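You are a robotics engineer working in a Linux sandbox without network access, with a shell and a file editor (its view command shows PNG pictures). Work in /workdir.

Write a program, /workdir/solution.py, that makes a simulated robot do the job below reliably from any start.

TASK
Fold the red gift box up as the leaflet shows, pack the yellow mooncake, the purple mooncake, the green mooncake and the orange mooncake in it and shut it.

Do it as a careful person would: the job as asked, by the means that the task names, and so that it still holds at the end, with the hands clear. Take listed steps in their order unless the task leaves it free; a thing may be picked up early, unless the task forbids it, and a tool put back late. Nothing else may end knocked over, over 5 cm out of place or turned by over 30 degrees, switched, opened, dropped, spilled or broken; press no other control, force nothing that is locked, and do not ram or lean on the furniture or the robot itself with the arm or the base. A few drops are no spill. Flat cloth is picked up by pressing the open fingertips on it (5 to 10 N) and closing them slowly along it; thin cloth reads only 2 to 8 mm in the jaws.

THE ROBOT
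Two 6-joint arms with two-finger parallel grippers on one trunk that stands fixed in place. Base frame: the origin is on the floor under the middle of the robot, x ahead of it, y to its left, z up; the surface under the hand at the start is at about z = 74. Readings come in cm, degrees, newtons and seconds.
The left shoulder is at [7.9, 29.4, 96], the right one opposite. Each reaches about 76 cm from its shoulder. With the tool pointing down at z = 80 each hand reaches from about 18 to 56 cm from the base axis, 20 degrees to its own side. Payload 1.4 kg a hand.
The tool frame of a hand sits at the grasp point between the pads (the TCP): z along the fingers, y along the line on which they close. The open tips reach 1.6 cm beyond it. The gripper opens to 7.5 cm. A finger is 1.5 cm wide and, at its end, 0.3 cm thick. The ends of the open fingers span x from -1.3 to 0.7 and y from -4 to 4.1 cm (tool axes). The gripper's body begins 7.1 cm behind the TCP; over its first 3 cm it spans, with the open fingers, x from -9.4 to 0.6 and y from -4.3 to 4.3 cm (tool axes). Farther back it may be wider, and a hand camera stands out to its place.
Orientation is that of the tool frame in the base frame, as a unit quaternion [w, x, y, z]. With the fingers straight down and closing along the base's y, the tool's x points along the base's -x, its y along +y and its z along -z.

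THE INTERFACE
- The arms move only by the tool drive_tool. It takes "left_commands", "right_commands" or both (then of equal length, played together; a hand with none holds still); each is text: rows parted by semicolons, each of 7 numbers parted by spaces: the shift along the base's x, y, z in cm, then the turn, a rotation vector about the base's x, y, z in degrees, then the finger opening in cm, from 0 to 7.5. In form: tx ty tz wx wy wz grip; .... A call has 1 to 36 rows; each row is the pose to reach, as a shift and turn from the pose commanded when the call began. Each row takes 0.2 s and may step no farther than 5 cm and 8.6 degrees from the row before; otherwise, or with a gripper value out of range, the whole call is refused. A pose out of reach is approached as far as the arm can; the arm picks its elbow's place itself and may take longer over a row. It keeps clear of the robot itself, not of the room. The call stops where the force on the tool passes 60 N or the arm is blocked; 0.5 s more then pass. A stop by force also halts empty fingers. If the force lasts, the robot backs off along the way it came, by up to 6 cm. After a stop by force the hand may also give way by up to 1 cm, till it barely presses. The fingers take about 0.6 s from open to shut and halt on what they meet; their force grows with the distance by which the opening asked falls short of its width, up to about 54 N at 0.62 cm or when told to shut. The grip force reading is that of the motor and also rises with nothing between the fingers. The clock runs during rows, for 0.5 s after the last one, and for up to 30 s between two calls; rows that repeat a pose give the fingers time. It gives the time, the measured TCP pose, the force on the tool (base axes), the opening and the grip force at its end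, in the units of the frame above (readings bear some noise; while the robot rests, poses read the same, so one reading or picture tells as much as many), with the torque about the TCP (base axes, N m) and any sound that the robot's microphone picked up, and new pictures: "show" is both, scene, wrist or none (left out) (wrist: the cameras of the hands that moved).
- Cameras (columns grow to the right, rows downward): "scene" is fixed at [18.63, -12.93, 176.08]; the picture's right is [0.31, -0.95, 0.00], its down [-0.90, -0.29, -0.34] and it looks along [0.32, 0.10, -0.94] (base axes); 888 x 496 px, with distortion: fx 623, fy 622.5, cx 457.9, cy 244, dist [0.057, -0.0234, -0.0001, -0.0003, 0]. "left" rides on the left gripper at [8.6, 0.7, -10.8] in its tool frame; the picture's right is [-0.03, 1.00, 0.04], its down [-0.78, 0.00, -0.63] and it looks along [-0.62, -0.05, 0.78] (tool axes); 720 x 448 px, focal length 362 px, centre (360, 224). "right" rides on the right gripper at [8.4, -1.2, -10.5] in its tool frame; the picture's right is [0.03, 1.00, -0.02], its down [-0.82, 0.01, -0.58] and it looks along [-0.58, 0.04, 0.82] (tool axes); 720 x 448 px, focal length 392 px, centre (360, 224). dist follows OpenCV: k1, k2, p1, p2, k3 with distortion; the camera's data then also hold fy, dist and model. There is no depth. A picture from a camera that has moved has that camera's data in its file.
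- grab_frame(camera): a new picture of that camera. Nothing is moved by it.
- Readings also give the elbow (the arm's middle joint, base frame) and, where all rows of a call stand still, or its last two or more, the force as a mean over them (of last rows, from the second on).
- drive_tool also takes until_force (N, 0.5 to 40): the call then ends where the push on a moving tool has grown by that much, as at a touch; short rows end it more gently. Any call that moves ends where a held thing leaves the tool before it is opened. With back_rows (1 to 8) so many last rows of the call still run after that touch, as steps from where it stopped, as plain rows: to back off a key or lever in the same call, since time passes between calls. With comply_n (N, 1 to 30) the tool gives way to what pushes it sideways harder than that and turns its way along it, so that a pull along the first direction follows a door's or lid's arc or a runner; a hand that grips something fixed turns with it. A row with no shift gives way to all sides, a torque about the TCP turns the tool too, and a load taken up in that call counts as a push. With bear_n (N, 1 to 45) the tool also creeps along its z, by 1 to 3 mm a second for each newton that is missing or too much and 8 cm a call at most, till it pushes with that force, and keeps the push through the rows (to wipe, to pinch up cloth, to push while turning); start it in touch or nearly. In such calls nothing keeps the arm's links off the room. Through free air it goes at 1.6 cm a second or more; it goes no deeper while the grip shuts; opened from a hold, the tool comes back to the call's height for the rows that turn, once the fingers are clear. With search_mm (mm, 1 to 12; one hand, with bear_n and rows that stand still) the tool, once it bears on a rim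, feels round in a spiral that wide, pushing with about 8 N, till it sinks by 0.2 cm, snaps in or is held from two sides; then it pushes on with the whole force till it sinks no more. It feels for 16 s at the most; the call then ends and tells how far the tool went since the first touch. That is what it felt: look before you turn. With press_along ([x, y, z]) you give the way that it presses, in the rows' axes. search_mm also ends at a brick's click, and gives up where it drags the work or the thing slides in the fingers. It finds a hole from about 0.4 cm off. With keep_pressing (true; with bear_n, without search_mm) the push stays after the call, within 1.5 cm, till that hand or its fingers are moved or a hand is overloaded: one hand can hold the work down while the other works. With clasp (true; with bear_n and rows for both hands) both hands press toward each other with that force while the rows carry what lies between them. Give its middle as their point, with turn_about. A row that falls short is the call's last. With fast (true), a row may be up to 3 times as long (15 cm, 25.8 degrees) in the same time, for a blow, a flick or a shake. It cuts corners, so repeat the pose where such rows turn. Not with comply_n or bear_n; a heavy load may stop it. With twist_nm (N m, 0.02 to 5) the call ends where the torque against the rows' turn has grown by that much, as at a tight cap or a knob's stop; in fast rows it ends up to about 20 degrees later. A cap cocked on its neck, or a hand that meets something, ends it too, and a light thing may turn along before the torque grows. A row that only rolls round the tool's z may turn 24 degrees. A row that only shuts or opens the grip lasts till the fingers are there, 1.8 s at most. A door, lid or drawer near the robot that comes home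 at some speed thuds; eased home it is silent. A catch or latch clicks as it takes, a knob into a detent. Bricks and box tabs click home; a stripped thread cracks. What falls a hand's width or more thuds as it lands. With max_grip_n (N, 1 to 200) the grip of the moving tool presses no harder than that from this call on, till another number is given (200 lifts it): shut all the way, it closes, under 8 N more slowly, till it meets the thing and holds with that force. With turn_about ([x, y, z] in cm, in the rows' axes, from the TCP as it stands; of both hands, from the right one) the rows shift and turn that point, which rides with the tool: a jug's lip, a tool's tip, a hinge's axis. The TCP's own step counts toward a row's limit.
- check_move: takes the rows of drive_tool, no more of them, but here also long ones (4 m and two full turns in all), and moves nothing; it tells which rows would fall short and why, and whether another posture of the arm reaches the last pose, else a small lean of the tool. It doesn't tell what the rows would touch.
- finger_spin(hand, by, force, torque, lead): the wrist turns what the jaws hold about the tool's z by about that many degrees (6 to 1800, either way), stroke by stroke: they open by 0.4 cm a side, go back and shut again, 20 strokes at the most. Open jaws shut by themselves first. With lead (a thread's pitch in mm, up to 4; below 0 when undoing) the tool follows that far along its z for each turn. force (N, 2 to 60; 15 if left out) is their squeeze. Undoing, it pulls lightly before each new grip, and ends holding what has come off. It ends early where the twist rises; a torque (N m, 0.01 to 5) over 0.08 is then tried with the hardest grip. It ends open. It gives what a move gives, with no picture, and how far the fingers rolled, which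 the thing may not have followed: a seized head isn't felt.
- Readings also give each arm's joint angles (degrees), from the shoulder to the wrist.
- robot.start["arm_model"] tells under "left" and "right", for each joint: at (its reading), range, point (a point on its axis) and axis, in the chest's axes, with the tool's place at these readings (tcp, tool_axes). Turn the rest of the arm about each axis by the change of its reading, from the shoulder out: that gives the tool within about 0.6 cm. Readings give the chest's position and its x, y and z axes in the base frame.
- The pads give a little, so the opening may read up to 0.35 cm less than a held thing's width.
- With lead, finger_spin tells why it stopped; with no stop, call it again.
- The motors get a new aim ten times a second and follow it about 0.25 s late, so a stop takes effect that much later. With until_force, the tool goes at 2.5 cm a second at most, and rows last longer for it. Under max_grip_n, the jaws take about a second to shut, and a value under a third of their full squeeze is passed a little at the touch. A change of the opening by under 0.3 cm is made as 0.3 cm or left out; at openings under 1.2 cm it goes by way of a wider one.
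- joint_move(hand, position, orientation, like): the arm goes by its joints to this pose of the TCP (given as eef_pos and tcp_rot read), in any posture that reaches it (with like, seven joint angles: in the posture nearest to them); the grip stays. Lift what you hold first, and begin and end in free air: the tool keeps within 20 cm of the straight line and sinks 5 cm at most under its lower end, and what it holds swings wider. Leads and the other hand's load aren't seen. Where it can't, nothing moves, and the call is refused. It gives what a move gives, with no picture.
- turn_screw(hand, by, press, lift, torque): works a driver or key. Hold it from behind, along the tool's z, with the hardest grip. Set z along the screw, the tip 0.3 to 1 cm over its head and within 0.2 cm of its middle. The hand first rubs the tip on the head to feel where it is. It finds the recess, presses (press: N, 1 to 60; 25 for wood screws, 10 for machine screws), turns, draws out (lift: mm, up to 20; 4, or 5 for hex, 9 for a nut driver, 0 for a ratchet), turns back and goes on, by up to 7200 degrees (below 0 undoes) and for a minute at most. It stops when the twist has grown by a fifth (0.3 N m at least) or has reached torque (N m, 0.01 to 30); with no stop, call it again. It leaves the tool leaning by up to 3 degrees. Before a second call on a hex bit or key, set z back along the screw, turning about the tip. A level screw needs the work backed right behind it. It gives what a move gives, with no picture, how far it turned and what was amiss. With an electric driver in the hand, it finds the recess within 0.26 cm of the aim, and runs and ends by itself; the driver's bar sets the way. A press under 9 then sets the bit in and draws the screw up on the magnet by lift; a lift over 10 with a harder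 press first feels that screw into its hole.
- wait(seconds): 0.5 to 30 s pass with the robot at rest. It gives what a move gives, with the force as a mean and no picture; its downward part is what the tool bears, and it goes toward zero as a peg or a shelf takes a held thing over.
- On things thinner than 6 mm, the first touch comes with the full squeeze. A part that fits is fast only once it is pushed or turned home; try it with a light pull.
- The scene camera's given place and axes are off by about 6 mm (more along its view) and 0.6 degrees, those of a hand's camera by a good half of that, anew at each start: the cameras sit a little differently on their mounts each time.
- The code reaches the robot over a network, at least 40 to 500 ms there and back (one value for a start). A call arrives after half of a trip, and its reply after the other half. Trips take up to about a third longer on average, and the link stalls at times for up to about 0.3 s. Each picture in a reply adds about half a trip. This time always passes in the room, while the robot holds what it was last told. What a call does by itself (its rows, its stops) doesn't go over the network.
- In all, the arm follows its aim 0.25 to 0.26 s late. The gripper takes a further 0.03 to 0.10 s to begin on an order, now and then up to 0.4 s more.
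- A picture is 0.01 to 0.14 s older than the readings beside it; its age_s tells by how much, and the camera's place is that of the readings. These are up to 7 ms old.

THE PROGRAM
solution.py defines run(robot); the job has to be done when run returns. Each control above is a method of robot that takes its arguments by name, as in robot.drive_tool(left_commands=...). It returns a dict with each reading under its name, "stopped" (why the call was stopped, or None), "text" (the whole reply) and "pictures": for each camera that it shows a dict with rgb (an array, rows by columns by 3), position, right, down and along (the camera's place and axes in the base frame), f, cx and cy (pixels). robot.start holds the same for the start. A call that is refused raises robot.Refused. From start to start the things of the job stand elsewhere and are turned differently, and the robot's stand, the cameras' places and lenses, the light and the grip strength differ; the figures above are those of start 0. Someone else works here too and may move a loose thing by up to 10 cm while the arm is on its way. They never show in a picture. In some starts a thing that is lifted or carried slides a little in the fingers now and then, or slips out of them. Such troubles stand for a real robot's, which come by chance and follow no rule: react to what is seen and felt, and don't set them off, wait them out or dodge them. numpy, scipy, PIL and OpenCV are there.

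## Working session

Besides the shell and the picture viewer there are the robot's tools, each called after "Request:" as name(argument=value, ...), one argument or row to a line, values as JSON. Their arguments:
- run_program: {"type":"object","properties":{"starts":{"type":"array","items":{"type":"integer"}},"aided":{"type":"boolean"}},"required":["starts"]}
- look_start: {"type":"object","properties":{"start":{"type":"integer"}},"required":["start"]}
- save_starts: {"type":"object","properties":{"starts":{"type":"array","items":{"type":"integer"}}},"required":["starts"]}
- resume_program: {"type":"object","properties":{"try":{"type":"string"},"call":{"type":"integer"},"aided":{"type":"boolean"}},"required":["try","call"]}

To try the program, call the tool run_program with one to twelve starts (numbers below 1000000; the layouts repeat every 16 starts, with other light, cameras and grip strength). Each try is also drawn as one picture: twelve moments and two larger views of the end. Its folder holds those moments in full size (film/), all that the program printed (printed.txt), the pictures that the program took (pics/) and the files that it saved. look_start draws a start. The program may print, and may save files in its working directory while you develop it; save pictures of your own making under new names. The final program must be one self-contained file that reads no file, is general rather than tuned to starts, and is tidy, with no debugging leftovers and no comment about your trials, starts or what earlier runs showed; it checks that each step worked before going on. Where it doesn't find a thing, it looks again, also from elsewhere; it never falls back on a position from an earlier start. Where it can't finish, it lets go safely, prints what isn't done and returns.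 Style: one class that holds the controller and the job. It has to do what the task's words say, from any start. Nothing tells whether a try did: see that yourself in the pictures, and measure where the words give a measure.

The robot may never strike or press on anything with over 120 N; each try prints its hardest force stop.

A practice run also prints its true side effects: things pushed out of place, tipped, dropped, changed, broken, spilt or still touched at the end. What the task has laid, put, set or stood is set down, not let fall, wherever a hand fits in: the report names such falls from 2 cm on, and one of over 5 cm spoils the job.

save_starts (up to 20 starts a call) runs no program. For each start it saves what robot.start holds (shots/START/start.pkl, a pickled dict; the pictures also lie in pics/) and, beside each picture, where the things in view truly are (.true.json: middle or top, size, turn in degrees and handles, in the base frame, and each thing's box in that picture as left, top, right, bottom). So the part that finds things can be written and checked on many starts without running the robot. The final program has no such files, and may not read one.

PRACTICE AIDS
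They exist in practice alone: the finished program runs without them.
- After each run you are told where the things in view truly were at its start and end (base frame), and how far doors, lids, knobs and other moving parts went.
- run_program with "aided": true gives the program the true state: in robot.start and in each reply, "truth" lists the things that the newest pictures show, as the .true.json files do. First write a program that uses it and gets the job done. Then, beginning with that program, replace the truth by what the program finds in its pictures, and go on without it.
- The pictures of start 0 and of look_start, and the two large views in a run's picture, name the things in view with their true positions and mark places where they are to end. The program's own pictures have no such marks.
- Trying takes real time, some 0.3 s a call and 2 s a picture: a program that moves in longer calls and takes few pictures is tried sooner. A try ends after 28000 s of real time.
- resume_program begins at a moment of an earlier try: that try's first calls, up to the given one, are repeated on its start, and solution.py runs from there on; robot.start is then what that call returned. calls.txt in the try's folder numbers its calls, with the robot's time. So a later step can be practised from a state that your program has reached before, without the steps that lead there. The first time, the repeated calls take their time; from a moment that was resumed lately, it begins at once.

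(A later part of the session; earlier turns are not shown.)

```bash
cd /workdir && cat src/d_job.py
```

```text
    # ------------------------------------------------------------------------ handling

    def park(self, hand):
        self.travel(hand, Way((33, 34, 97), tool(0, 15), 7.5), WORLD)
        self.idle.add(hand)

    @staticmethod
    def gazing(axes, target, distance=30):
        """The waypoint from which the hand's camera has the target in clear view beside the open fingers."""
        return Way(target - axes @ (distance * np.array([-.42, 0, .9]) + EYE), axes, 7.5)

    def survey(self):
        """Finds the blank and learns, by looking at it from several sides, where the hands truly are."""
        views = [self.view(camera, picture) for camera, picture in self.robot.start['pictures'].items()]
        self.find_blank(views, range(-180, 180, 3))
        self.observe(views=views)
        self.find_leaflet(views)
        self.park('right')
        seen = []
        for hand in SIDE:
            views = []
            for yaw, ahead, inward, distance in ((-10, 20, 25, 30), (-65, 25, 0, 30), (-30, 25, -15, 34), (15, 10, 25, 34)):
                self.travel(hand, self.roomiest(hand, [
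                    self.gazing(tool(yaw - SIDE[hand] * self.state[3] - round_by, ahead, inward), (x, 3, 0), distance)
                    for x in (5, 10) for round_by in (0, 25, -25, 50)]))
                views.append(self.view(hand))
                self.observe(views=views[-1:])
            self.find_fingertips(views)
            self.travel(hand, Way((38, 30, 99), tool(-25, 30), 7.5), WORLD)
            seen.append(self.view(hand))
            self.park(hand)
        seen.append(self.view('scene'))
        if self.observe(views=seen[-1:]) < .5:
            raise Unfinished('the blank is not to be seen')
        self.find_leaflet(seen)
        self.table_front = self.on_table(self.obstacles('left')[0].data)[:, 0].min() + 2

    def hold_down(self, hand, at, axes, grip, force):
        """Pins the card to the table."""
        spot = np.array([*at, CARD])
        self.travel(hand, Way(spot + 4 * Z, axes, grip))
        self.move(hand, Way(spot + Z), Way(spot), Way(), Way(push=-force * Z), speed=1)
        self.holding.add(hand)

    def hold_floor(self, hand, wall=90):
        """Pins the box by its floor, clear of the lid up to this angle of the back wall."""
        ways = [Way(np.array([x, 3, CARD]), tool(yaw, ahead, inward), 0, -24 * Z) for x in (-1, -3) for ahead in (25, 35)
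                for yaw, inward in ((-45, 0), (-15, 0), (-50, -15), (-75, -15), (-75, -28), (-100, -28), (-100, 0))]
        way = self.roomiest(hand, ways, 4.5, angles={'back wall': wall})
        self.hold_down(hand, way.at[:2], way.axes, way.grip, 24)

    def slide_box(self, hand, goal):
        """Slides the box, which the hand has pinched, over the table to a place."""
        start, push = self.state[:4].copy(), self.frame(hand)[1].T @ self.push[hand]
        self.move(hand, Way(push=0 * Z))
        held = Way(*self.tip(hand))
        span = goal[:3] + turn(Z * goal[3]) @ held.at - start[:3] - turn(Z * start[3]) @ held.at
        places = np.linspace(start, goal, 3 + int(np.linalg.norm(span) / .8 + abs(goal[3] - start[3]) / 3))
        self.play(hand, [(self.solve(hand, held._replace(at=held.at + .1 * Z), place), self.grip[hand], 0 * Z) for place in places])
        self.state[:4] = goal + np.r_[(self.frame(hand, goal)[1] @ (self.tip(hand, place=goal)[0] - held.at))[:2], 0, 0]
        self.move(hand, held._replace(push=push))
        self.expect(slide=2)

    def astride_flap(self, hand, flap, angle, grip=0, away=0):
        """The waypoint with the jaws astride a wing or the tuck of the raised lid."""
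        x, y = (RIDGE + 2.2, 6.2) if flap == 'tuck flap' else (FLOOR_X + WALL + 4.5, LID_Y + 2.8)
        spin, shift = self.posed(hand, flap, {flap: angle})
        axes = spin @ turn(Y * 90) @ tool(-90, np.interp(self.angle('back wall'), (55, 80), (88, 72)))
        return Way(spin @ (x, y + away, CARD / 2) + shift, axes, grip)

    def take_flap(self, hand, flap):
        self.travel(hand, self.astride_flap(hand, flap, self.angle(flap), 4, 6))
        self.move(hand, self.astride_flap(hand, flap, self.angle(flap), 4), speed=1)
        self.settle(hand)
        self.pinch(hand)

    def leave_flap(self, hand):
        at, axes = self.tip(hand, self.aim[hand])
        self.move(hand, Way(grip=3), Way(), Way(at - 6 * axes[:, 2]))

    def slide_blank(self, hand, goal):
        wing = hand + ' lid wing'
        self.park(OTHER[hand])
        self.take_flap(hand, wing)
        self.slide_box(hand, goal)
        self.leave_flap(hand)
        self.inspect(hand, 'back wall')

    def slide_tray(self, hand, goal):
        self.park(OTHER[hand])
        if self.locked:
            self.hold_wall(hand)
        else:
            self.hold_front(hand, 0)
        self.slide_box(hand, goal)
        self.inspect(hand, 'front wall')

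    def let_go(self, hand, opening=2.6):
        """Eases the push, opens the jaws and draws the hand up and back."""
        at, axes = self.tip(hand)
        self.holding.discard(hand)
        self.move(hand, Way(push=0 * Z), Way(grip=max(self.width(hand), opening)), Way(), Way(at - 3 * axes[:, 2] + 5 * Z))
        self.idle.add(hand)

    def lever(self, hand, panel, spot, length, axes, heading=0):
        """Bends a flat flap up: one finger pins the card at the crease, the other's pad lifts the edge.

        The spot on the crease and the axes are given in the box frame turned by `heading`, so that the flap points along Y."""
        place = self.state[:4] + (0, 0, 0, SIDE[hand] * heading)
        span, edge = min(7.5, length + 1.6), np.array([spot[0], spot[1] + length, 0])

        def tilted(angle, about, reach, **more):
            return Way(about + turn(X * angle) @ Y * reach, turn(X * angle) @ axes, **more)

        def levered(angle):
            return tilted(angle, edge - span * Y + CARD * Z, span / 2, push=-26 * Z)

        self.park(OTHER[hand])
        beside = tilted(-4.5, edge + .9 * Y, -span / 2, grip=span)
        self.travel(hand, beside._replace(at=beside.at + 4 * Z), place)
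        self.move(hand, Way(beside.at + Z), speed=1, place=place)
        self.settle(hand)
        self.contact[hand] = outer = Y @ axes * SIDE[hand] * span / 2
        self.move(hand, Way(beside.at - .15 * Z), Way(), Way(push=-3 * Z), Way(beside.at + (0, -1.6, -.15), push=(0, -2.5, -3)),
                  speed=.4, place=place)
        edge[1] = self.tip(hand, place=place)[0][1] + span / 2
        self.move(hand, tilted(-4, edge, -span / 2, push=(0, -2, -8)), Way(push=(0, -1.5, -26)), place=place)
        steps = list(np.linspace(-2.2, -.2, 5))     # the jaws close bit by bit as the load passes to the inner finger
        for angle in np.arange(-3.5, 6, .5):
            self.contact[hand] = outer * np.interp(angle, (-4, -.5), (1, -1))
            self.move(hand, tilted(angle, edge, -span / 2), Way(), place=place)
            while steps and max(turn_of(self.tip(hand, place=place)[1] @ axes.T)[0], angle - 5) > steps[0]:
                self.play(hand, [(self.aim[hand], self.grip[hand] - .31, self.push[hand])] * 2, max_grip_n=10)
                span, steps = self.width(hand), steps[1:]
            if not steps:
                break
        self.move(hand, *map(levered, np.r_[angle:angle + 4:.5, angle + 5:48:9j]), place=place)
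        self.dwell(3)
        self.move(hand, *map(levered, np.linspace(48, 24, 5)), place=place)
        self.move(hand, Way(grip=span, push=-2 * Z), Way(grip=7.5, push=0 * Z))
        self.move(hand, Way(self.tip(hand, place=place)[0] + (0, 2, 5)), place=place, speed=1)
        self.expect({panel: 18}, slide=2)
        self.inspect(hand, panel)

    def inspect(self, hand, *panels, otherwise=None):
        """Looks at these panels, from further sides too while their creases stay in doubt."""
        spin, shift = self.posed(hand, panels[0], {})
        target = spin[:, :2] @ (PANELS[panels[0]].outline.mean(0) * (1, SIDE[hand])) + shift
        distance, aheads = 32, (15, 0, 30, 45, 60)
        if target[2] > 6:
            target, distance, aheads = np.array([3, 1, min(target[2], 11)]), 37, (40, 25, 55)
        for yaw, inward in ((-60, 0), (-20, 20), (-95, 0)):
            self.travel(hand, self.roomiest(hand, [self.gazing(tool(yaw, ahead, inward), target, distance) for ahead in aheads]))
            self.idle.add(hand)
            if self.observe(hand, 'scene', otherwise=otherwise) < SURE:
                self.refind()
            elif all(self.doubt[CREASE[name], CREASE[name]] < 16 for name in panels):
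                break

    def refind(self):
        """Searches for a box that is not as expected, and sets it down again if it has rocked back."""
        hands = [hand for hand in SIDE if hand in self.idle]
        for hand in hands:
            self.travel(hand, self.gazing(tool(-55, 25), (42, 0, TABLE), 42), WORLD)
            self.idle.add(hand)
        views, state, doubt, results = [self.view(camera) for camera in (*hands, 'scene')], self.state, self.doubt, []
        for rock in (0, self.angle('back wall')):
            self.state, self.doubt = np.r_[state[:ROCK], rock], doubt.copy()
            self.find_blank(views, state[3] + np.arange(-45, 46, 3))
            self.expect({name: self.angle(name) for name in CREASE if abs(self.angle(name)) > 8 and name not in self.locked})
            results.append((self.observe(views=views), self.state, self.doubt))
        share, self.state, self.doubt = max(results, key=lambda result: result[0])
        if share < SURE:
            self.state, self.doubt = state, doubt
            raise Unfinished('the box is not to be made out')
        if self.state[ROCK] > 10:
            arc = [Way(FLOOR_X * X + turn(Y * rock) @ (-7, 3, CARD), tool(-70, 25, 15), 0)
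                   for rock in np.linspace(self.state[ROCK] + 20, 0, 9)]
            self.travel('left', arc[0])
            self.move('left', *arc, speed=.6)
            self.state[ROCK] = 0
            self.let_go('left')
            self.expect(slide=2)

    def squeeze(self, hand, force):
        self.play(hand, [(self.aim[hand], 0, self.push[hand])] * 5, max_grip_n=force)

    def pinch(self, hand, force=50, thickness=CARD):
        self.squeeze(hand, force)
        if not thickness / 3 < self.width(hand) < thickness + .6:
            raise Unfinished(f'the {hand} hand has missed the card')

    def dwell(self, seconds=5):
        """Gives a bent crease the time to set."""
        self.take(self.robot.wait(seconds=seconds))

    def posed(self, hand, panel, angles):
        """The turn and the shift of a panel at these crease angles, in the terms of the hand's waypoints."""
        mirror = np.array([1, SIDE[hand], 1])
        spin, shift = (part[NAMES.index(panel)] for part in panel_frames(np.r_[WORLD, self.bent(angles)[4:]]))
        return mirror[:, None] * spin * mirror, shift * mirror

    def hooked(self, hand, panel, edge, angles, hook, depth, gap=0):
        """The waypoint at which the pad of the hindmost finger bears a panel's edge, and later its tip the face.

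        `hook` gives the axes, the opening, and the push toward the panel's crease and on its face."""
        spin, shift = self.posed(hand, panel, angles)
        out = np.cross(Z, PANELS[panel].axis) * (1, SIDE[hand], 1)
        spoke, face = spin @ out, spin[:, 2]
        on_pad = spoke @ out > -hook.axes[:, 2] @ out
        forward = -np.sign(hook.axes[:, 1] @ out) * hook.axes[:, 1]
        pad = np.cross(forward, np.cross(out, Z)) if on_pad else spoke
        at = spin @ (*edge, 0) + shift - depth * pad - (gap + .1) * face + forward * hook.grip / 2
        return hook._replace(at=at, push=np.array([-spoke, face]).T @ hook.push * (gap <= 0))

    def against(self, hand, panel, spot, angle, axes, gap=0):
        """The waypoint at which the shut fingers hold a panel at an angle, near a spot of its outside."""
        index, (_, pivot, hinge, outline) = NAMES.index(panel), PANELS[panel]
        mirror = np.array([1, SIDE[hand], 1])
        spin, shift = (part[index] for part in panel_frames(np.r_[WORLD, self.bent({panel: angle})[4:]]))
        spin, spot = mirror[:, None] * spin, np.array([*spot, 0]) * mirror
        edges = FINGER_EDGES @ axes.T @ spin
        level = edges[FINGER_EDGES[:, 2] == 0]
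        weights = np.exp(5 * level[:, 2])
        tip = spot - weights @ level / weights.sum()
        edges += tip
        over = (BOUNDS[index, :, :2] @ edges[:, :2].T < BOUNDS[index, :, 2:]).all(0)
        tip[2] -= edges[over, 2].max(initial=0) + gap
        strain = max(0, angle - max(self.angle(panel), set_after(angle))) * (gap <= 0)
        force = SPRING * np.ptp(outline @ hinge[:2]) * strain / np.cross(hinge, spot - pivot)[2]
        return Way(spin @ tip + shift * mirror, axes, 0, force * spin[:, 2])

    @staticmethod
    def spread(way, grip):
        """The waypoint with the jaws open and the inner finger where the shut ones were."""
        return way._replace(at=way.at + way.axes[:, 1] * grip / 2, grip=grip)

    @staticmethod
    def on_wing(lid, wing, out, grip, wall=None):
        """The waypoint with the jaws astride a wing, for these slopes of the lid, the wing and the back wall."""
        wall = lid if wall is None else wall
        rise, face = turn(-Y * lid)[:, ::2].T
        spoke, across = cos(wing) * Y + sin(wing) * face, sin(wing) * Y - cos(wing) * face
        along = -cos(12) * spoke + sin(12) * rise
        at = ((FLOOR_X, LID_Y, CARD / 2) + turn(-Y * wall) @ X * WALL + 6.5 * rise + out * spoke
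              - across * (grip - CARD) / 2)
        return Way(at, np.array([np.cross(across, along), across, along]).T, grip, face * wall / 30)

    def on_side_flap(self, slope, out, grip):
        way = self.on_wing(0, slope, out, grip)
        return Way(way.at + (-19, FLOOR_Y + WALL + WALL_TOP - LID_Y, 0), way.axes @ turn(-Y * 18), grip)

    def bend_side_flap(self, hand):
        flap = hand + ' inner wall'
        self.bend(flap, 10, lambda: self.lever(hand, flap, (.3, FLOOR_Y + WALL + WALL_TOP), FLAP - WALL - WALL_TOP, tool(0, 25)))

    def drag_blank(self, hand, goal):
        """Draws the flat blank to a place by the end of a side flap."""
        self.bend_side_flap(hand)
        under = self.on_side_flap(37, 0, 4.5)
        self.travel(hand, under._replace(at=under.at + 8 * Y + 3 * Z))
        self.move(hand, Way(under.at + 7.5 * Y + .4 * Z), speed=.7)
        self.settle(hand)
        self.move(hand, Way(under.at + 3.8 * Y + .4 * Z), Way(self.on_side_flap(37, 0, 1.5).at + 3.6 * Y + .6 * Z, grip=1.5),
                  self.on_side_flap(37, 3.6, CARD), speed=.5)
        self.pinch(hand)
        self.slide_box(hand, self.state[:4] - 2.5 * np.r_[turn(Z * self.leaflet[3]) @ X, 0])
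        self.slide_box(hand, goal)
        self.move(hand, self.on_side_flap(37, 4, 2.5), Way(), Way(self.tip(hand)[0] + (0, 4, 1.5)))
        self.inspect(hand, 'back wall')

    def lift_back_wall(self, hand):
        """Lifts the lid, and the back wall with it, by one of its wings."""
< truncated lines 274-313 >
...    To raise that edge off the table, the other hand first rocks the box back by a wing."""
        helper, wing = OTHER[hand], OTHER[hand] + ' lid wing'

        def behind(angle, gap=0):
            ahead, lean, grip, depth = (np.interp(angle, (32, 50, 75), values)
                                        for values in ((22, 26, 32), (44, 36, 30), (5.5, 5.2, 5), (3.3, 2.2, 1.2)))
            hook = Way(None, tool(-90, ahead, -lean), grip, (angle < 45, min(angle / 17, 4.3)))
            return self.hooked(hand, 'front wall', (-FLOOR_X - WALL, 4), {'front wall': angle}, hook, depth, gap)

        def rocked(by):
            return Way(FLOOR_X * X + turn(Y * by) @ (held.at - FLOOR_X * X), turn(Y * by) @ held.axes)

        start = max(self.angle('front wall'), 32)
        first = behind(start, .1)
        self.take_flap(helper, wing)
        held = Way(*self.tip(helper, self.aim[helper]))
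        self.travel(hand, first._replace(at=first.at + (-4.5, 0, 3.5)))
        self.move(helper, rocked(10), rocked(20), speed=.5)
        self.move(hand, Way(first.at - 4.5 * X), speed=.7)
        self.settle(hand)
        self.move(hand, first, speed=.7)
        self.move(helper, rocked(10), speed=.5)
        self.leave_flap(helper)
        self.hold_down(helper, (2.2, 5.8), tool(-8, 19), 7, 32)
        self.follow(hand, map(behind, np.linspace(start + 8, angle, 15)))
        self.dwell(8)
        self.move(hand, *(behind(a, .5) for a in np.linspace(angle - 10, 70, 5)))
        self.move(hand, Way(self.tip(hand)[0] + (-1, 0, 4)))
        self.expect({'front wall': 80, 'left front ear': 0, 'right front ear': 0}, 1)
        self.inspect(hand, 'front wall')
        self.let_go(helper)

    def steady(self, hand, hold, panel):
        """Has the other hand take hold of the box, unless it has one, and looks how the panel lies then."""
        if OTHER[hand] not in self.holding:
            self.expect()
            self.inspect(hand, panel)
            hold(OTHER[hand])
            self.expect()
            self.inspect(hand, panel)

    def fold_ear(self, hand, wall, angle=150):
        """Turns an ear of a standing wall in, and so far beyond that it stays along the floor's edge."""
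        ear, end = f'{hand} {wall} ear', END[wall]

        def behind(angle, gap=0):
            axes = tool(np.clip((angle - 35) / 2, 0, 50), 0, 55) if end > 0 else tool(-85, 48, np.interp(angle, (50, 140), (-22, 15)))
            return self.against(hand, ear, (9.5 * end, EAR_Y + 4.2), angle, axes, gap)

        self.steady(hand, self.hold_front, ear)
        start = min(self.angle(ear), 0) - 10 * (end < 0)
        first = behind(start, 1.2)
        self.travel(hand, first._replace(at=first.at + (0, 4, 3)))
        self.move(hand, Way(first.at + ((0, 3.6, 0) if end > 0 else (-1, 5, 0))), first)
        self.follow(hand, map(behind, np.arange(angle, start + 10, -14)[::-1]))
        self.dwell()
        self.move(hand, *(behind(a, .3) for a in np.linspace(angle - 10, 60, 6)))
        self.move(hand, Way(self.tip(hand)[0] + (0, 2, 4)))
        self.expect({ear: set_after(angle)})
        self.inspect(hand, ear)

    def astride_ear(self, hand, wall, fold=90, grip=0):
        ear = hand + ' back ear'
        spin, shift = self.posed(hand, ear, {'back wall': wall, ear: fold})
        return Way(spin @ (9.5, EAR_Y + 3.5, CARD / 2) + shift, tool(0, wall - 46), grip)

    def hold_ear(self, hand):
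        """Pinches the back wall's folded ear, the handle by which the wall is righted and the box held."""
        way = self.astride_ear(hand, self.angle('back wall'), self.angle(hand + ' back ear'), 3)
        self.travel(hand, way._replace(at=way.at - 5.5 * way.axes[:, 2]))
        self.move(hand, way, speed=1)
        self.settle(hand)
        self.pinch(hand)
        self.holding.add(hand)
        self.lower_ear(hand, 72)

    def lower_ear(self, hand, wall):
        """Turns the back wall to an angle by the ear that the hand holds."""
        at, hinge, start = self.tip(hand)[0], PANELS['back wall'].pivot, self.angle('back wall')
        for angle in np.linspace(start, wall, 3)[1:]:
            spin = turn(Y * (start - angle))
            self.move(hand, Way(hinge + spin @ (at - hinge), tool(0, angle - 46), 0, (30 - angle) / 7 * Z), speed=.5)
        self.expect({'back wall': wall, hand + ' back ear': 90}, 1, 5)

    def hold_front(self, hand, force=18):
        """Pins the box at the foot of the front wall, which the jaws hold a little short of upright."""
        def astride(angle, height, grip):
            spin, shift = self.posed(hand, 'front wall', {'front wall': angle})
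            return Way(spin @ (-FLOOR_X - height, 4.3, CARD / 2) + shift, tool(-90, 32, angle - 90), grip)

        start = self.angle('front wall')
        self.travel(hand, astride(start, 8.5, 3.5))
        self.move(hand, astride(start, 5, 3.5), astride(84, 2, 3), speed=1)
        self.settle(hand)
        self.move(hand, astride(84, 1.2, 1.5), speed=.5)
        self.pinch(hand, 30)
        self.move(hand, astride(84, .3, 0), Way(push=-force * Z))
        self.holding.add(hand)
        self.expect({'front wall': 84}, 1, 3)

    def raise_side(self, hand):
        """Stands a side wall up by the edge of its inner half."""
        chain = [f'{hand} {name}' for name in SIDE_WALL]
        self.steady(hand, self.hold_wall if self.locked else self.hold_front, chain[2])
        start = [self.angle(name) for name in chain]

        def lifted(angle, gap=0):
            angles = dict(zip(chain, np.maximum(start, (angle, angle / 6, 20 * (angle > 5)))))
            hook = Way(None, tool(0, 22, np.interp(angle, (30, 90), (50, 32))), 4.5, (0, angle / 80))
            return self.hooked(hand, chain[2], (-1, FLOOR_Y + FLAP), angles, hook, 2.6, gap)

        first = lifted(0)
        first.at[2] = max(first.at[2], 2.2)
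        self.travel(hand, Way(first.at + (0, 3.5, 3), first.axes, first.grip))
        self.move(hand, Way(first.at + 3.5 * Y), speed=.7)
        self.settle(hand)
        self.move(hand, first, Way(), Way(), *map(lifted, range(10, 91, 10)), speed=.7)
        self.dwell()
        self.move(hand, *(lifted(angle, .6) for angle in range(80, 39, -10)))
        at = self.tip(hand)[0]
        self.move(hand, Way(at + (0, 2.5, 1)), Way(at + (0, 3, 5)))
        self.expect({chain[0]: 50, chain[2]: 20})
        self.inspect(hand, chain[0], chain[2])

    def roll_side(self, hand):
        """Rolls a side wall's inner half over the ears with one finger while the other holds the outer half."""
        chain = [f'{hand} {name}' for name in SIDE_WALL]
        start = [self.angle(name) for name in chain]

        def rolled(outer, bend, lean, gap=0):
            bend = max(bend, start[1] + start[2] - 10)
            top = max(bend / 3, bend - 90)
            spin, shift = self.posed(hand, chain[2], dict(zip(chain, (outer, top, bend - top))))
            at = spin @ (np.interp(bend, (30, 110), (.5, 1.2)), FLOOR_Y + FLAP - 1.5, -.2 - gap) + shift
            across = (.2 + gap + (FLOOR_Y - at[1]) * sin(outer) + at[2] * cos(outer)) / sin(outer + lean)
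            return self.spread(Way(at, tool(0, 47, lean), push=-3 * Z * (bend > 100)), across if bend > outer + 7 else 6)

        first = rolled(start[0], start[1] + start[2], 40, 1.5)
        self.travel(hand, first._replace(at=first.at + (0, 2, 2)))
        self.move(hand, first)
        self.settle(hand)
        self.move(hand, rolled(55, 15, 40), rolled(60, 20, 40), rolled(70, 25, 40), rolled(82, 28, 40), rolled(86, 50, 40), speed=.7)
        for bend, lean in ((70, 36), (90, 30), (110, 24), (135, 18), (155, 10), (170, 0)):
            self.move(hand, rolled(88, bend, lean), speed=.5, max_grip_n=10)
            if bend == 110 and hand == self.first:
                self.lower_ear(OTHER[hand], 91)
        self.squeeze(hand, 10)
        self.squeeze(hand, 40)
        self.holding.add(hand)
        self.expect(dict(zip(chain, (90, 58, 122))), 1, 2)

    def seat_tabs(self, hand):
        """Presses the rolled wall down with the palm while the inner finger alone holds its tabs over the slots."""
        def bearing_down(force, outward=0, gap=0):
            axes = tool(0, 47) @ turn(-X * .7 * outward)
            return Way((-3.4, 9.4, WALL + 2 * CARD + gap) - axes @ HEEL, axes, 2.2, outward * Y - force * Z)

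        self.clicks, self.contact[hand] = 0, HEEL
        self.move(OTHER[hand], Way(push=-20 * Z))
        for outward in (8, 10, 7, 11, 9):
            self.move(hand, bearing_down(0, outward, .7), Way(), Way(), Way(), speed=.4)
            for force in (6, 14, 22, 29, 35):
                if not self.clicks:
                    self.move(hand, bearing_down(force, outward), speed=.4)
                    self.dwell(1.5)
            seated = self.clicks > 0
            if seated:
                self.move(hand, bearing_down(34, 5))
                self.dwell(4)
            self.move(hand, bearing_down(15), bearing_down(0), bearing_down(0, 0, .6))
            self.squeeze(hand, 40)
            if seated:
                break
        self.move(OTHER[hand], Way(push=0 * Z))
        return self.clicks > 0

    def hold_wall(self, hand):
        """Pins the finished tray by its side wall, in front of the wing."""
        way = Way(np.array([-1.5, EAR_Y, 3.9]), tool(0, 46), 3)
        self.travel(hand, way._replace(at=way.at + (-2, 0, 4.5)))
        self.move(hand, way, speed=1)
        self.settle(hand)
        self.pinch(hand, 50, 3 * CARD)
        self.move(hand, Way(push=-16 * Z))
        self.holding.add(hand)

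    def twist(self, hand, flap, most):
        """Pinches a flap of the raised lid and turns it to an angle."""
        rest = set_after(most)
        self.steady(hand, self.hold_wall, 'lid')
        self.take_flap(hand, flap)
        self.move(hand, *(self.astride_flap(hand, flap, angle) for angle in np.linspace(self.angle(flap), most, 9)), speed=.7)
        self.dwell()
        self.move(hand, *(self.astride_flap(hand, flap, angle) for angle in np.linspace(most, rest, 4)))
        self.leave_flap(hand)
        self.expect({flap: rest})
        self.inspect(hand, flap, 'lid')

    def fold_wing(self, hand):
        """Turns a wing round onto the lid and presses it flat there, so that it springs back only to upright."""
        wing = hand + ' lid wing'
        self.bend(wing, 45, lambda: self.twist(hand, wing, 104))
        self.steady(hand, self.hold_wall, 'lid')
        spin, shift = self.posed(hand, 'lid', {})
        crease = spin @ (FLOOR_X + WALL + 4.8, LID_Y, 0) + shift

        def sweeping(before, beside, grip, push=(0, 0)):
            return self.spread(Way(crease + (-before, beside, 0), tool(-90, 71), push=-np.array([*push, 0])), grip)

        self.travel(hand, sweeping(3.3, 6.5, 5.2))
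        self.move(hand, sweeping(3.3, 3, 5.2))
        self.follow(hand, [sweeping(3.7, 1, 5.2, (.8, 2.5)), sweeping(3.7, 0, 5.2, (.2, 3)),
                           sweeping(3.5, -1.3, 4.6, (0, 3)), sweeping(2.7, -2.4, 3, (0, 3))])
        self.move(hand, sweeping(1.2, -3.1, 1.3, (0, 1.5)), speed=.6, max_grip_n=50)
        self.dwell(10)
        self.move(hand, sweeping(3, -2.5, 4), sweeping(3.7, 0, 5), sweeping(3.7, 6, 5))
        self.expect({wing: 100})
        self.inspect(hand, wing)

    def hold_rim(self, hand):
        """Pins the tray by the top of its side wall, from outside the sweep of the lid."""
        way = Way(np.array([-3.3, 9.2, WALL + .8]), tool(-90, 60), 4)
        self.travel(hand, way._replace(at=way.at + (0, 2, 3)))
        self.move(hand, Way(way.at + .7 * Z), speed=.7)
        self.settle(hand)
        self.move(hand, Way(way.at - .2 * Z), Way(), Way(push=-20 * Z), speed=.4)
        self.holding.add(hand)
        if self.tip(hand)[0][2] < WALL - 2:
            raise Unfinished(f'the {hand} hand has slipped off the wall')

    def astride_ridge(self, hand, lid, tuck, gap=0):
        """The waypoint with one fingertip on the tuck and, once the lid is low enough, the other on the lid."""
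        angles, points, faces = {'lid': lid, 'tuck flap': tuck, 'back wall': 90}, [], []
        for panel, x in (('tuck flap', 3.2), ('lid', -2.3)):
            spin, shift = self.posed(hand, panel, angles)
            points.append(spin @ (RIDGE + x, -1, -.2) + shift)
            faces.append(spin[:, 2])
        span = points[1] - points[0]
        axes = tool(-90, np.interp(lid, (0, 45), (42, 20)), -max(-8, bearing(span[0], span[2])))
        way = Way(points[0] - gap * axes[:, 2], axes, push=(faces[0] * (tuck - 45) / 14 + faces[1] * lid / 30) * (gap <= 0))
        return self.spread(way, np.linalg.norm(span))

    def open_lid(self, hand):
        """Stands the lid up again, with a finger's pad under the tuck that has stayed outside."""
        def under(lid, gap=0, away=0):
            spin, shift = self.posed(hand, 'tuck flap', {'lid': lid})
            axes = turn(-Y * min(lid + self.angle('tuck flap'), 85)) @ tool(-90, 72)
            push = spin[:, 2] * min(0, lid - 50) / 25 * (gap <= 0)
            return self.spread(Way(spin @ (RIDGE + 3.3, 5.5 + away, CARD + gap) + shift, axes, push=push), 5.5)

        self.steady(hand, self.hold_rim, 'lid')
        start = self.angle('lid')
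        self.travel(hand, under(start, 2.7, 6))
        self.settle(hand)
        self.move(hand, under(start, 2.7), under(start), speed=.7)
        self.steer(hand, map(under, np.linspace(start, -14, 10)))
        self.dwell(10)
        self.move(hand, under(0, 1), under(10, 1.5), under(10, 1.5, 6))
        self.expect({'lid': 10, 'tuck flap': 50})
        self.inspect(hand, 'tuck flap', 'lid')

    def shut_lid(self, hand):
        """Lowers the lid, bends the tuck in behind the front wall and presses the lid home."""
        def pressing(lid, force, lean=0):
            spin, shift = self.posed(hand, 'lid', {'lid': lid, 'back wall': 90})
            axes, grip = tool(-90, 20, -lean), 4.6 - lean / 55
            return Way(spin @ (RIDGE - 2.3, -1, -.2) + shift - axes[:, 1] * grip / 2, axes, grip, force * spin[:, 2])

        self.steady(hand, self.hold_rim, 'lid')
        lid, tuck = self.angle('lid'), self.angle('tuck flap')
        path = np.r_[np.linspace((lid, tuck), (52, 68), 8), np.linspace((52, 75), (55, 114), 7), np.linspace((57, 114), (72, 106), 6)]
        self.travel(hand, self.astride_ridge(hand, lid, tuck, 2))
        self.move(hand, self.astride_ridge(hand, lid, tuck, .2), speed=.6)
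        self.steer(hand, [self.astride_ridge(hand, *angles) for angles in path])
        self.move(hand, pressing(74, 3, 40), speed=.7)
        self.release()
        self.move(hand, *(pressing(lid, 4, lean) for lid, lean in ((80, 27), (83, 17), (86, 8), (88, 0), (90, 0))), speed=.4)
        self.move(hand, pressing(91, 15))
        self.dwell(10)
        self.let_go(hand)
        self.expect({'lid': 90, 'tuck flap': 90}, spread=8)
        self.inspect(hand, 'lid', otherwise={'lid': 55, 'tuck flap': 55})
```

```bash
cd /workdir && sed -n 272,316p src/d_job.py; cat src/f_main.py
```

```text
    def lift_back_wall(self, hand):
        """Lifts the lid, and the back wall with it, by one of its wings."""
        helper, wing = OTHER[hand], hand + ' lid wing'
        if self.angle(wing) < 15:
            self.lever(hand, wing, (20, LID_Y), WING, tool(0, 33))
        under = self.on_wing(0, 37, 0, 4.5)
        self.travel(hand, under._replace(at=under.at + 7.5 * Y + 3 * Z))
        self.hold_floor(helper)
        self.move(hand, Way(under.at + 7 * Y + .4 * Z), Way(under.at + 4.5 * Y + .4 * Z),
                  self.on_wing(0, 37, 3.5, 4.5), self.on_wing(0, 40, 1.8, 3), self.on_wing(0, 42, 1.8, CARD), speed=.7)
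        self.pinch(hand, 25)
        for part in np.linspace(0, 1, 13)[1:].reshape(3, 4):
            self.move(hand, *(self.on_wing(78 * t, 42, 1.8, 0, 95 * t) for t in part), speed=1)
        self.dwell()
        self.move(hand, Way(grip=3, push=0 * Z), self.on_wing(50, 35, 2.5, 3)._replace(push=0 * Z), Way(self.on_wing(50, 30, 8, 3).at))
        self.expect({wing: 25, 'back wall': 40})
        self.inspect(hand, 'back wall', wing)
        self.let_go(helper)

    def push_back_wall(self, hand, angle=112):
        """Reaches in behind the half-raised back wall and folds it beyond upright."""
        helper, start = OTHER[hand], self.angle('back wall')

        def behind(angle, gap=0):
            way = self.against(hand, 'back wall', (11.6, 7), angle, tool(0, 0, 60), gap=gap)
            return self.spread(way, 3 * (angle < 85 and not gap))

        entry = np.array([14, 8, 2.1]) if start < 45 else behind(start, 1.5).at
        self.hold_floor(helper, angle)
        self.travel(hand, Way(entry + (0, 10, 3), behind(0).axes, 3))
        self.move(hand, Way(entry + 8 * Y), Way(entry))
        self.move(hand, *map(behind, np.linspace(max(50, start), angle, 12)), speed=.7)
        self.dwell(8)
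        self.move(hand, *(behind(a, .3) for a in np.linspace(angle, set_after(angle) - 10, 8)))
        self.move(hand, Way(self.tip(hand)[0] + (1, 11, 2)))
        self.expect({'back wall': set_after(angle)})
        self.inspect(hand, 'back wall')

    def push_front_wall(self, hand, angle=144):
        """Takes the edge of the front wall on a finger's pad and folds the wall over.

        To raise that edge off the table, the other hand first rocks the box back by a wing."""
        helper, wing = OTHER[hand], OTHER[hand] + ' lid wing'

        def behind(angle, gap=0):

    # ------------------------------------------------------------------------ the job

    def until(self, aim, done, action, tries=3):
        """Repeats an action until its aim is met; after a mishap the hands let go and the box is found anew."""
        mishap = False
        for tries_left in range(tries, -1, -1):
            try:
                if mishap:
                    self.clear_hands()
                    self.refind()
                    self.inspect(self.first, 'back wall')
                if done():
                    return
                if tries_left:
                    mishap = False
                    action()
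            except Unfinished as trouble:
                print(f'In trying to {aim}, {trouble}.')
                mishap = True
        raise Unfinished(f'I could not {aim}')

    def clear_hands(self):
        """Sets down and lets go of everything; a hand that is hindered tries again after the other."""
        for hand in ('left', 'right') * 2:
            try:
                if hand in self.carried:
                    self.put(hand, *self.carried[hand][1:], 4)
                if hand not in self.idle:
                    self.let_go(hand)
                self.park(hand)
            except (Unfinished, self.robot.Refused) as trouble:
                print(f'In drawing back, {trouble}.')

    def release(self):
        for hand in list(self.holding):
            self.let_go(hand)

    def bend(self, panel, least, action):
        self.until('fold the ' + panel, lambda: self.angle(panel) > least, action)

    def bench(self, depth=19):
        """The place for the box at which both hands reach all round it, with so much room before the leaflet."""
        def cost(place):
            corners = self.on_table(place[:3] + spots @ turn(Z * place[3])[:, :2].T)[:, 0]
            return (np.sum(((place - (44, 0, place[2], 0)) / (2, 5, 1, 7)) ** 2) + np.linalg.norm(place[:2] - self.state[:2]) / 5
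                    + max(0, self.table_front - 2 - corners.min()) ** 2 / 4 + max(0, corners.max()) ** 2 * 2)

        def cramp(place):
            gaps = [self.clearance(hand, self.solve(hand, way, place), 0, obstacles)[-1] for hand in SIDE for way in behind]
            return cost(place) + (depth < 30) * max(0, .5 - min(gaps)) ** 2

        spots = np.array([(x, k * y) for x, y in ((-8, 10), (depth, 10)) for k in (1, -1)]
                         + [(-2, 24 * k) for hand, k in SIDE.items() if self.angle(hand + ' inner wall') < 10])
        behind = Way(np.array([11, 17.2, 2]), tool(0, 0, 55)), Way(np.array([11, 13, 2]), tool(0, 0, 55))
        obstacles = self.obstacles('left')
        places = [np.array([x, y, self.state[2], heading]) for x in range(32, 49) for y in range(-12, 13, 2)
                  for heading in range(-15, 16, 3)]
        return min(sorted(places, key=cost)[:400], key=cramp)

    def bring_to(self, place, slide, hand, slack=1):
        def near(slack):
            return (np.abs(self.state[:4] - place) / slack < (2, 3, 9, 7)).all()

        limits = iter(slack * np.array([1, 1.3, 2, 2.5]))
        self.until('slide the box into reach', lambda: near(next(limits)), lambda: slide(hand, place))

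    def recentre(self, slack=1.6):
        self.bring_to(self.bench(), self.slide_tray, self.first, slack)

    def make_room(self):
        for name in CAKE_HUES:
            self.locate(name)
        boxes = self.state[:4].copy(), self.bench()
        for name in sorted(self.cakes, key=lambda name: self.intrusion(self.cakes[name], boxes)):
            self.until(f'move the {name} mooncake aside', lambda: name in self.cleared, lambda: self.set_aside(name, boxes), 4)

    def fold_end_walls(self):
        self.expect()
        self.inspect(self.nearer_hand(self.state), 'back wall')
        if max(map(self.wing_room, SIDE)) < 4:
            place = self.bench(32)
            hand = max(SIDE, key=lambda hand: self.side_room(hand, place))
            self.bring_to(place, self.drag_blank, hand, 2)
        hand = self.first = max(SIDE, key=self.wing_room)
        self.bend('back wall', 25, lambda: self.lift_back_wall(hand))
        self.bring_to(self.bench(26), self.slide_blank, hand)
        self.bend('back wall', 50, lambda: self.push_back_wall(hand))
        self.bring_to(self.bench(), self.slide_blank, hand)
        self.bend('front wall', 66, lambda: self.push_front_wall(OTHER[hand]))

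    def side_room(self, hand, place):
        return sum(self.room(hand, self.on_side_flap(37, 3.6, 4), self.things(), 9, at) for at in (None, place))

    def wing_room(self, hand):
        ways = [Way(np.array([20, 11, 0]), tool(0, 33, inward), 7) for inward in (5, -48)]
        ways += [self.on_wing(78 * t, 42, 1.8, 0, 95 * t) for t in (0, .5, 1)]
        return sum(self.room(hand, way, self.things(), 9) for way in ways)

    def fold_ears(self):
        for hand in SIDE:
            self.bend_side_flap(hand)
        self.recentre(1)
        for hand in (OTHER[self.first], self.first):
            for wall in END:
                self.bend(f'{hand} {wall} ear', 75, lambda: self.fold_ear(hand, wall))

    def fold_side_walls(self):
        for hand in (self.first, OTHER[self.first]):
            self.until(f'lock the {hand} wall', lambda: hand + ' inner wall' in self.locked, lambda: self.fold_side(hand))
        self.let_go(self.first)
        self.slide_box(hand, self.bench())
        self.release()
        self.expect({'lid': 0}, spread=5)
        self.inspect(self.first, 'lid')

    def fold_side(self, hand):
        helper, wall = OTHER[hand], hand + ' outer wall'
        self.expect()
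        self.inspect(hand, wall)
        self.recentre(2.5)
        self.bend(wall, 35, lambda: self.raise_side(hand))
        if hand == self.first:
            self.release()
        self.steady(hand, self.hold_wall if self.locked else self.hold_ear, wall)
        self.roll_side(hand)
        if hand == self.first:
            self.let_go(helper)
            self.expect({'back wall': 83}, 1, 3)
            self.inspect(helper, 'front wall')
            self.hold_front(helper, 0)
        self.latch(hand)
        if hand == self.first:
            self.let_go(helper)
            self.move(hand, Way(push=-18 * Z))

    def latch(self, hand):
        if not self.seat_tabs(hand):
            self.let_go(hand, 7.5)
            self.move(hand, Way(self.tip(hand)[0] + 5 * Z))
            self.expect({f'{hand} {name}': angle for name, angle in zip(SIDE_WALL, (52, 36, 70))})
            raise Unfinished(f'the tabs of the {hand} wall did not click')
        angles = dict(zip([f'{hand} {name}' for name in (*SIDE_WALL, 'front ear', 'back ear')] + ['front wall'],
                          (89.6, 87, 93, 89.6, 89.6, 88)))
        self.locked |= set(angles)
        self.expect(angles, 1, 1)

    def pack_cakes(self):
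        for end, side in ((1, 1), (1, -1), (-1, 1), (-1, -1)):
            name = max((name for name in CAKE_HUES if name not in self.packed),
                       key=lambda name: side * np.sign(self.cakes[name][1]) * 50 + end * self.cakes[name][0])
            self.until(f'pack the {name} mooncake', lambda: name in self.packed, lambda: self.pack(name, end, side), 5)

    def fold_lid_flaps(self):
        self.recentre()
        self.bend('tuck flap', 48, lambda: self.twist('left', 'tuck flap', 116))
        for hand in SIDE:
            self.bend(hand + ' lid wing', 86, lambda: self.fold_wing(hand))
        self.release()

    def close_box(self):
        def attempt():
            if self.angle('lid') > 20:
                self.open_lid('left')
                self.release()
            self.fold_lid_flaps()
            self.shut_lid('left')

        self.until('tuck the lid in', lambda: min(map(self.angle, ('lid', 'tuck flap'))) > 72, attempt, 4)

    def run(self):
        steps = {'find the blank': self.survey, 'find the mooncakes and make room': self.make_room,
                 'stand the front and back walls up': self.fold_end_walls, 'turn the ears in': self.fold_ears,
                 'roll the side walls over': self.fold_side_walls, 'pack the mooncakes': self.pack_cakes,
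                 'fold the wings and the tuck': self.fold_lid_flaps, 'shut the lid': self.close_box}
        try:
            for aim, step in list(steps.items()):
                step()
                del steps[aim]
        except (Unfinished, self.robot.Refused) as trouble:
            print(f'Stopped, as {trouble}. Not done: {"; ".join(steps)}.')
        self.clear_hands()


def run(robot):
    GiftBoxJob(robot).run()
```

```bash
cd /workdir && cat src/c_move.py
```

```text
    # ------------------------------------------------------------------------ moving

    def frame(self, hand, place=None):
        """Origin and axes in which a hand's waypoints are given; the right hand's are mirrored."""
        place = self.state if place is None else place
        return np.array(place[:3]), turn(Z * place[3]) * (1, SIDE[hand], 1)

    def tip(self, hand, motors=None, place=None):
        """Where the fingertips are, in the terms of the hand's waypoints."""
        origin, frame = self.frame(hand, place)
        at, axes = true_links(self.state, hand, self.motors(hand) if motors is None else motors)[3]
        return frame.T @ (at - origin), frame.T @ axes * (1, SIDE[hand], 1)

    def solve(self, hand, way, place=None):
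        """The motor angles that truly bring the fingertips to a waypoint."""
        origin, frame = self.frame(hand, place)
        error, foot = self.state[ARM[hand]], shoulder(hand)
        base = turn(error[3:6])
        at = foot + base.T @ (origin + frame @ way.at - foot - error[:3])
        axes = base.T @ (frame @ way.axes * (1, SIDE[hand], 1)) @ turn(-error[12:])
        return solve_arm(hand, at, axes, error[6:12])

    def clearance(self, hand, motors, grip, obstacles, bare=0):
        """The arm's gaps to the cakes and the other arm, the box, the table, the trunk, the leaflet and the walls.

        The last `bare` cm of the fingers may touch the box and the table."""
        card, spheres = obstacles
        body = self.body(hand, motors, grip)
        at, radius = body[:, :3], body[:, 3]
        counts = np.r_[np.tile(-FINGER[:, 2] > bare, 2), np.ones(len(body) - 2 * len(FINGER), bool)]
        x, y, z = ((at - self.leaflet[:3]) @ turn(Z * self.leaflet[3])).T
        stand = np.c_[z * sin(LEAFLET_LEAN) - x * cos(LEAFLET_LEAN), np.abs(y) - LEAFLET_HALF,
                      z - LEAFLET_LENGTH * cos(LEAFLET_LEAN)] - 1
        gaps = [(cdist(at, spheres[:, :3]) - spheres[:, 3]).min(1) - radius,
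                (card.query(at, distance_upper_bound=12)[0] - radius - CARD)[counts],
                (at[:, 2] - radius - self.state[2])[counts]]
        for outside in (np.maximum(TRUNK[0] - at, at - TRUNK[1]), stand):
            gaps.append(np.linalg.norm(np.maximum(outside, 0), axis=1) + np.minimum(outside.max(1), 0) - radius)
        gaps[3] = np.r_[gaps[3], (np.linalg.norm(at - shoulder(hand) + 2 * Z, axis=1) - radius - 7)[:-len(UPPER_LINK)]]
        gaps[4] = np.r_[gaps[4], TABLE_HALF - np.abs(y) - radius]
        return np.array([gap.min() for gap in gaps])

    def bent(self, angles):
        """The estimate with some creases at other angles."""
        state = self.state.copy()
        for name, angle in (angles or {}).items():
            state[CREASE[name]] = angle
        return state

    def obstacles(self, hand, angles=None):
        turns, shifts = panel_frames(self.bent(angles))
        card = np.einsum('pij,pj->pi', turns[FACES[0], :, :2], FACES[1]) + shifts[FACES[0]]
        return cKDTree(card), np.vstack([self.body(OTHER[hand]), self.cake_spheres()])

    def things(self, but=None):
        """The obstacles without a cake and without the other arm, which can make way."""
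        return self.obstacles('left')[0], np.vstack([np.zeros(4), self.cake_spheres(but)])

    def room(self, hand, way, obstacles, bare=0, place=None):
        """How freely a hand takes a pose: its least gap, less what it misses the pose by."""
        motors = self.solve(hand, way, place)
        at, axes = self.tip(hand, motors, place)
        miss = 3 * np.linalg.norm(at - way.at) + np.linalg.norm(turn_of(axes @ way.axes.T)) / 5
        gap = min(self.clearance(hand, motors, way.grip, obstacles, bare).min(), 2)
        if way.push is not None:
            asked = motors + self.give(hand, motors, self.frame(hand, place)[1] @ way.push)
            gap = min(gap, self.clearance(hand, asked, way.grip, obstacles)[3])
        return gap - miss

    def roomiest(self, hand, ways, bare=0, place=None, angles=None):
        """The first of the poses that leave the most room."""
        obstacles = self.obstacles(hand, angles)
        return max(ways, key=lambda way: round(self.room(hand, way, obstacles, bare, place), 1))

    def give(self, hand, motors, push):
        """How far the soft joints give under a push."""
        arm = links(hand, motors)[3][1] @ self.contact[hand]
        return np.degrees(jacobian(hand, motors).T @ np.r_[push + .6 * Z, np.cross(arm, push * Z)] / 100 / STIFFNESS)

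    def command(self, hand, motors, push):
        """The pose to ask for: beyond the wanted one by what the joints stick, sag and give."""
        friction = np.array([.3, .3 + .024 * np.linalg.norm(jacobian(hand, motors)[:2, 0]), .9, 1.05, .85, 1])
        aim = motors + friction * self.drag[hand] + self.give(hand, motors, push) + self.trim[hand]
        tip, axes = links(hand, np.clip(aim, LOWEST - 2, HIGHEST + 2))[3]
        return tip - TCP_TO_TIP * axes[:, 2], axes

    def drive(self, hand, poses, **options):
        """One call through as many of the poses as it takes; tells how many are done and why it ended early."""
        origin, axes = self.commanded[hand]
        path, (at, spin) = [], self.commanded[hand]
        for i, (goal, goal_spin, grip) in enumerate(poses[:36]):
            shift, swing = goal - at, turn_of(goal_spin @ spin.T)
            count = 1 + int(max(np.linalg.norm(shift) / 4.8, np.linalg.norm(swing) / 8.4))
            path += [(at + shift * t, turn(swing * t) @ spin, grip, int(i + t)) for t in np.arange(1, count + 1) / count]
            at, spin = goal, goal_spin
        path = path[:36]
        text = ';'.join(' '.join(f'{number:.3f}' for number in (*(at - origin), *turn_of(spin @ axes.T), grip))
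                        for at, spin, grip, _ in path)
        self.take(self.robot.drive_tool(**{hand + '_commands': text}, **options))
        why = self.reading['stopped'] or ''.join(self.reading[key] for key in self.reading if 'out of reach' in key)
        if not why:
            self.commanded[hand] = path[-1][:2]
            return path[-1][3], ''
        for halted in SIDE if self.reading['stopped'] else [hand]:
            self.commanded[halted] = self.read_tcp(halted)
            self.adrift.add(halted)
        row = re.search(r'row (\d+)', why)
        return path[min(int(row[1]), len(path)) - 1][3] if row else 0, why

    def play(self, hand, rows, **options):
        """Drives a hand through rows of motor angles, opening and push (base axes)."""
        poses = []
        for motors, grip, push in rows:
            self.drag[hand] = np.clip(self.drag[hand] + (motors - self.aim[hand]) / .4, -1, 1)
            self.aim[hand], self.grip[hand], self.push[hand] = motors, grip, push
            poses.append((*self.command(hand, motors, push), np.clip(grip, 0, 7.5)))
        stops = 0
        while poses:
            done, why = self.drive(hand, poses, **options)
            poses, stops = poses[done:], stops + bool(why)
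            if stops > 3 or (self.reading['stopped'] and 'left the tool' not in why):
                self.aim[hand], self.push[hand] = self.motors(hand), np.zeros(3)
                raise Unfinished(f'the {hand} hand was stopped: {why}')
            if self.reading['stopped']:
                other = OTHER[hand]
                self.drive(other, [(*self.command(other, self.aim[other], self.push[other]), self.grip[other])])

    def settle(self, hand):
        """Takes up, in free air, what the joints have stayed off their aim."""
        for _ in range(4):
            miss = self.aim[hand] - self.motors(hand)
            if np.linalg.norm(jacobian(hand, self.aim[hand])[:3] @ np.radians(miss)) < .12 or hand in self.adrift:
                break
            drag = np.where(np.abs(miss) > .12, np.sign(miss), self.drag[hand])
            self.trim[hand] += np.clip(miss, -1, 1) * np.where(drag * self.drag[hand] > .6, .6, -.4)
            self.drag[hand] = np.where(drag * self.drag[hand] > .6, self.drag[hand], .8 * drag)
            self.play(hand, [(self.aim[hand], self.grip[hand], self.push[hand])])

    def regain(self, hand):
        """After a stop the robot's commanded pose is unknown; a move by the joints sets it anew."""
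        at, axes = self.command(hand, self.aim[hand], np.zeros(3))
        x, y, z, w = Rotation.from_matrix(axes).as_quat()
        try:
            self.take(self.robot.joint_move(hand=hand, position=at.tolist(), orientation=[w, x, y, z],
                                            like=self.reading[hand + '_joint angles']))
        except self.robot.Refused:
            return
        self.commanded[hand] = at, axes
        self.adrift.discard(hand)

    def rows(self, hand, ways, speed=1.5, place=None):
        """Rows along straight lines through the waypoints, at `speed` cm a row."""
        frame = self.frame(hand, place)[1]
        last = Way(*self.tip(hand, self.aim[hand], place), self.grip[hand], frame.T @ self.push[hand])
        rows = []
        for way in ways:
            way = Way(*(old if new is None else np.asarray(new, float) for old, new in zip(last, way)))
            shift, spin, gain = way.at - last.at, turn_of(way.axes @ last.axes.T), way.push - last.push
            count = 1 + int(max(np.linalg.norm(shift) / speed, np.linalg.norm(spin) / 6,
                                np.linalg.norm(gain) / 3, abs(way.grip - last.grip) / 2 / speed))
            for t in np.arange(1, count + 1) / count:
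                motors = self.solve(hand, Way(last.at + shift * t, turn(spin * t) @ last.axes), place)
                rows.append((motors, last.grip + (way.grip - last.grip) * t, frame @ (last.push + gain * t)))
            last = way
        return rows

    def move(self, hand, *ways, speed=1.5, place=None, **options):
        self.play(hand, self.rows(hand, ways, speed, place), **options)

    def follow(self, hand, ways):
        """Pushes card along the waypoints, step by step, and harder by as much as the fingertips lag."""
        extra = 0
        for way in ways:
            along = way.push / (np.linalg.norm(way.push) + 1e-9)
            self.move(hand, way._replace(push=way.push + extra * along), speed=.7)
            slope = jacobian(hand, self.aim[hand])[:3].T @ self.frame(hand)[1] @ along
            lag = (self.tip(hand, self.aim[hand])[0] - self.tip(hand)[0]) @ along
            extra = np.clip(extra + .8 * lag / max(.3, (slope ** 2 / STIFFNESS).sum() / 100), -2, 5)

    def steer(self, hand, ways):
        """Like `follow`, for card that gives way in any direction; the other hand holds the box against the push."""
        extra, down = np.zeros(3), self.push[OTHER[hand]] * Z
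        for way in ways:
            self.move(OTHER[hand], Way(push=down - .8 * (way.push + extra) * X))
            self.move(hand, way._replace(push=way.push + extra), speed=.7)
            slope = jacobian(hand, self.aim[hand])[:3].T @ self.frame(hand)[1]
            lag = self.tip(hand, self.aim[hand])[0] - self.tip(hand)[0]
            extra += .8 * np.linalg.solve(slope.T / STIFFNESS @ slope / 100 + .2 * np.eye(3), lag)
            extra /= max(1, np.linalg.norm(extra) / 4)
        self.move(OTHER[hand], Way(push=down))

    @staticmethod
    def sweep(hand, stops):
        """Evenly spaced motor angles through the stops."""
        path = []
        for a, b in zip(stops, stops[1:]):
            rate = jacobian(hand, (a + b) / 2) @ np.radians(b - a)
            count = 1 + int(max(np.linalg.norm(rate[:3]) / 2.5, np.degrees(np.linalg.norm(rate[3:])) / 7,
                                np.abs(b - a).max() / 8))
            path += list(np.linspace(a, b, count + 1)[1:])
        return path

    def route(self, hand, goal, grip):
        """Motor angles through free air to the goal, and the least gaps once the hand is under way."""
        obstacles = self.obstacles(hand)
        ends, grips = (self.aim[hand], goal), (self.grip[hand], grip)
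        poses = [links(hand, end)[3] for end in ends]
        wanted = [min(2, self.clearance(hand, *end, obstacles).min()) for end in zip(ends, grips)]
        chance = np.random.default_rng(0)
        best = None
        for attempt in range(60):
            lift = Z * (2 + attempt % 5 * 4) + chance.normal(size=(2, 3)) * min(attempt // 5 * 2, 7)
            vias = [solve_arm(hand, at + by, axes) for (at, axes), by in zip(poses, lift)] if attempt else []
            path = self.sweep(hand, [ends[0], *vias, ends[1]])
            path = [(motors, grips[2 * i + 2 > len(path)]) for i, motors in enumerate(path)]
            gaps = np.array([self.clearance(hand, *row, obstacles) for row in path])
            steps = np.arange(len(path))
            short = np.minimum(2, np.minimum(wanted[0] + .3 * steps, wanted[1] + .3 * steps[::-1])) - gaps.min(1)
            cost = (np.maximum(short, 0) ** 2).sum() + .02 * len(path)
            if best is None or cost < best[0]:
                best = cost, path, gaps[len(path) // 3:].min(0)
            if short.max() < .3:
                break
        return best[1:]

    def travel(self, hand, way, place=None):
        """Brings the hand to a waypoint, round whatever stands between; an idle other hand makes way."""
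        if hand in self.holding:
            self.let_go(hand)
        grip, goal = self.grip[hand] if way.grip is None else way.grip, self.solve(hand, way, place)
        self.idle.discard(hand)
        path, gaps = self.route(hand, goal, grip)
        other = self.body(OTHER[hand])
        near = min((cdist(body[:, :3], other[:, :3]) - body[:, 3:] - other[:, 3]).min()
                   for body in (self.body(hand, *row) for row in path[len(path) // 3:]))
        if near < 4 and OTHER[hand] in self.idle:
            self.park(OTHER[hand])
            path, gaps = self.route(hand, goal, grip)
        if gaps[[0, 2, 3]].min() < -1:
            raise Unfinished(f'the {hand} hand has no free way')
        self.trim[hand], self.contact[hand] = np.zeros(6), np.zeros(3)
        self.play(hand, [(*row, np.zeros(3)) for row in path])
        if hand in self.adrift:
            self.regain(hand)
```

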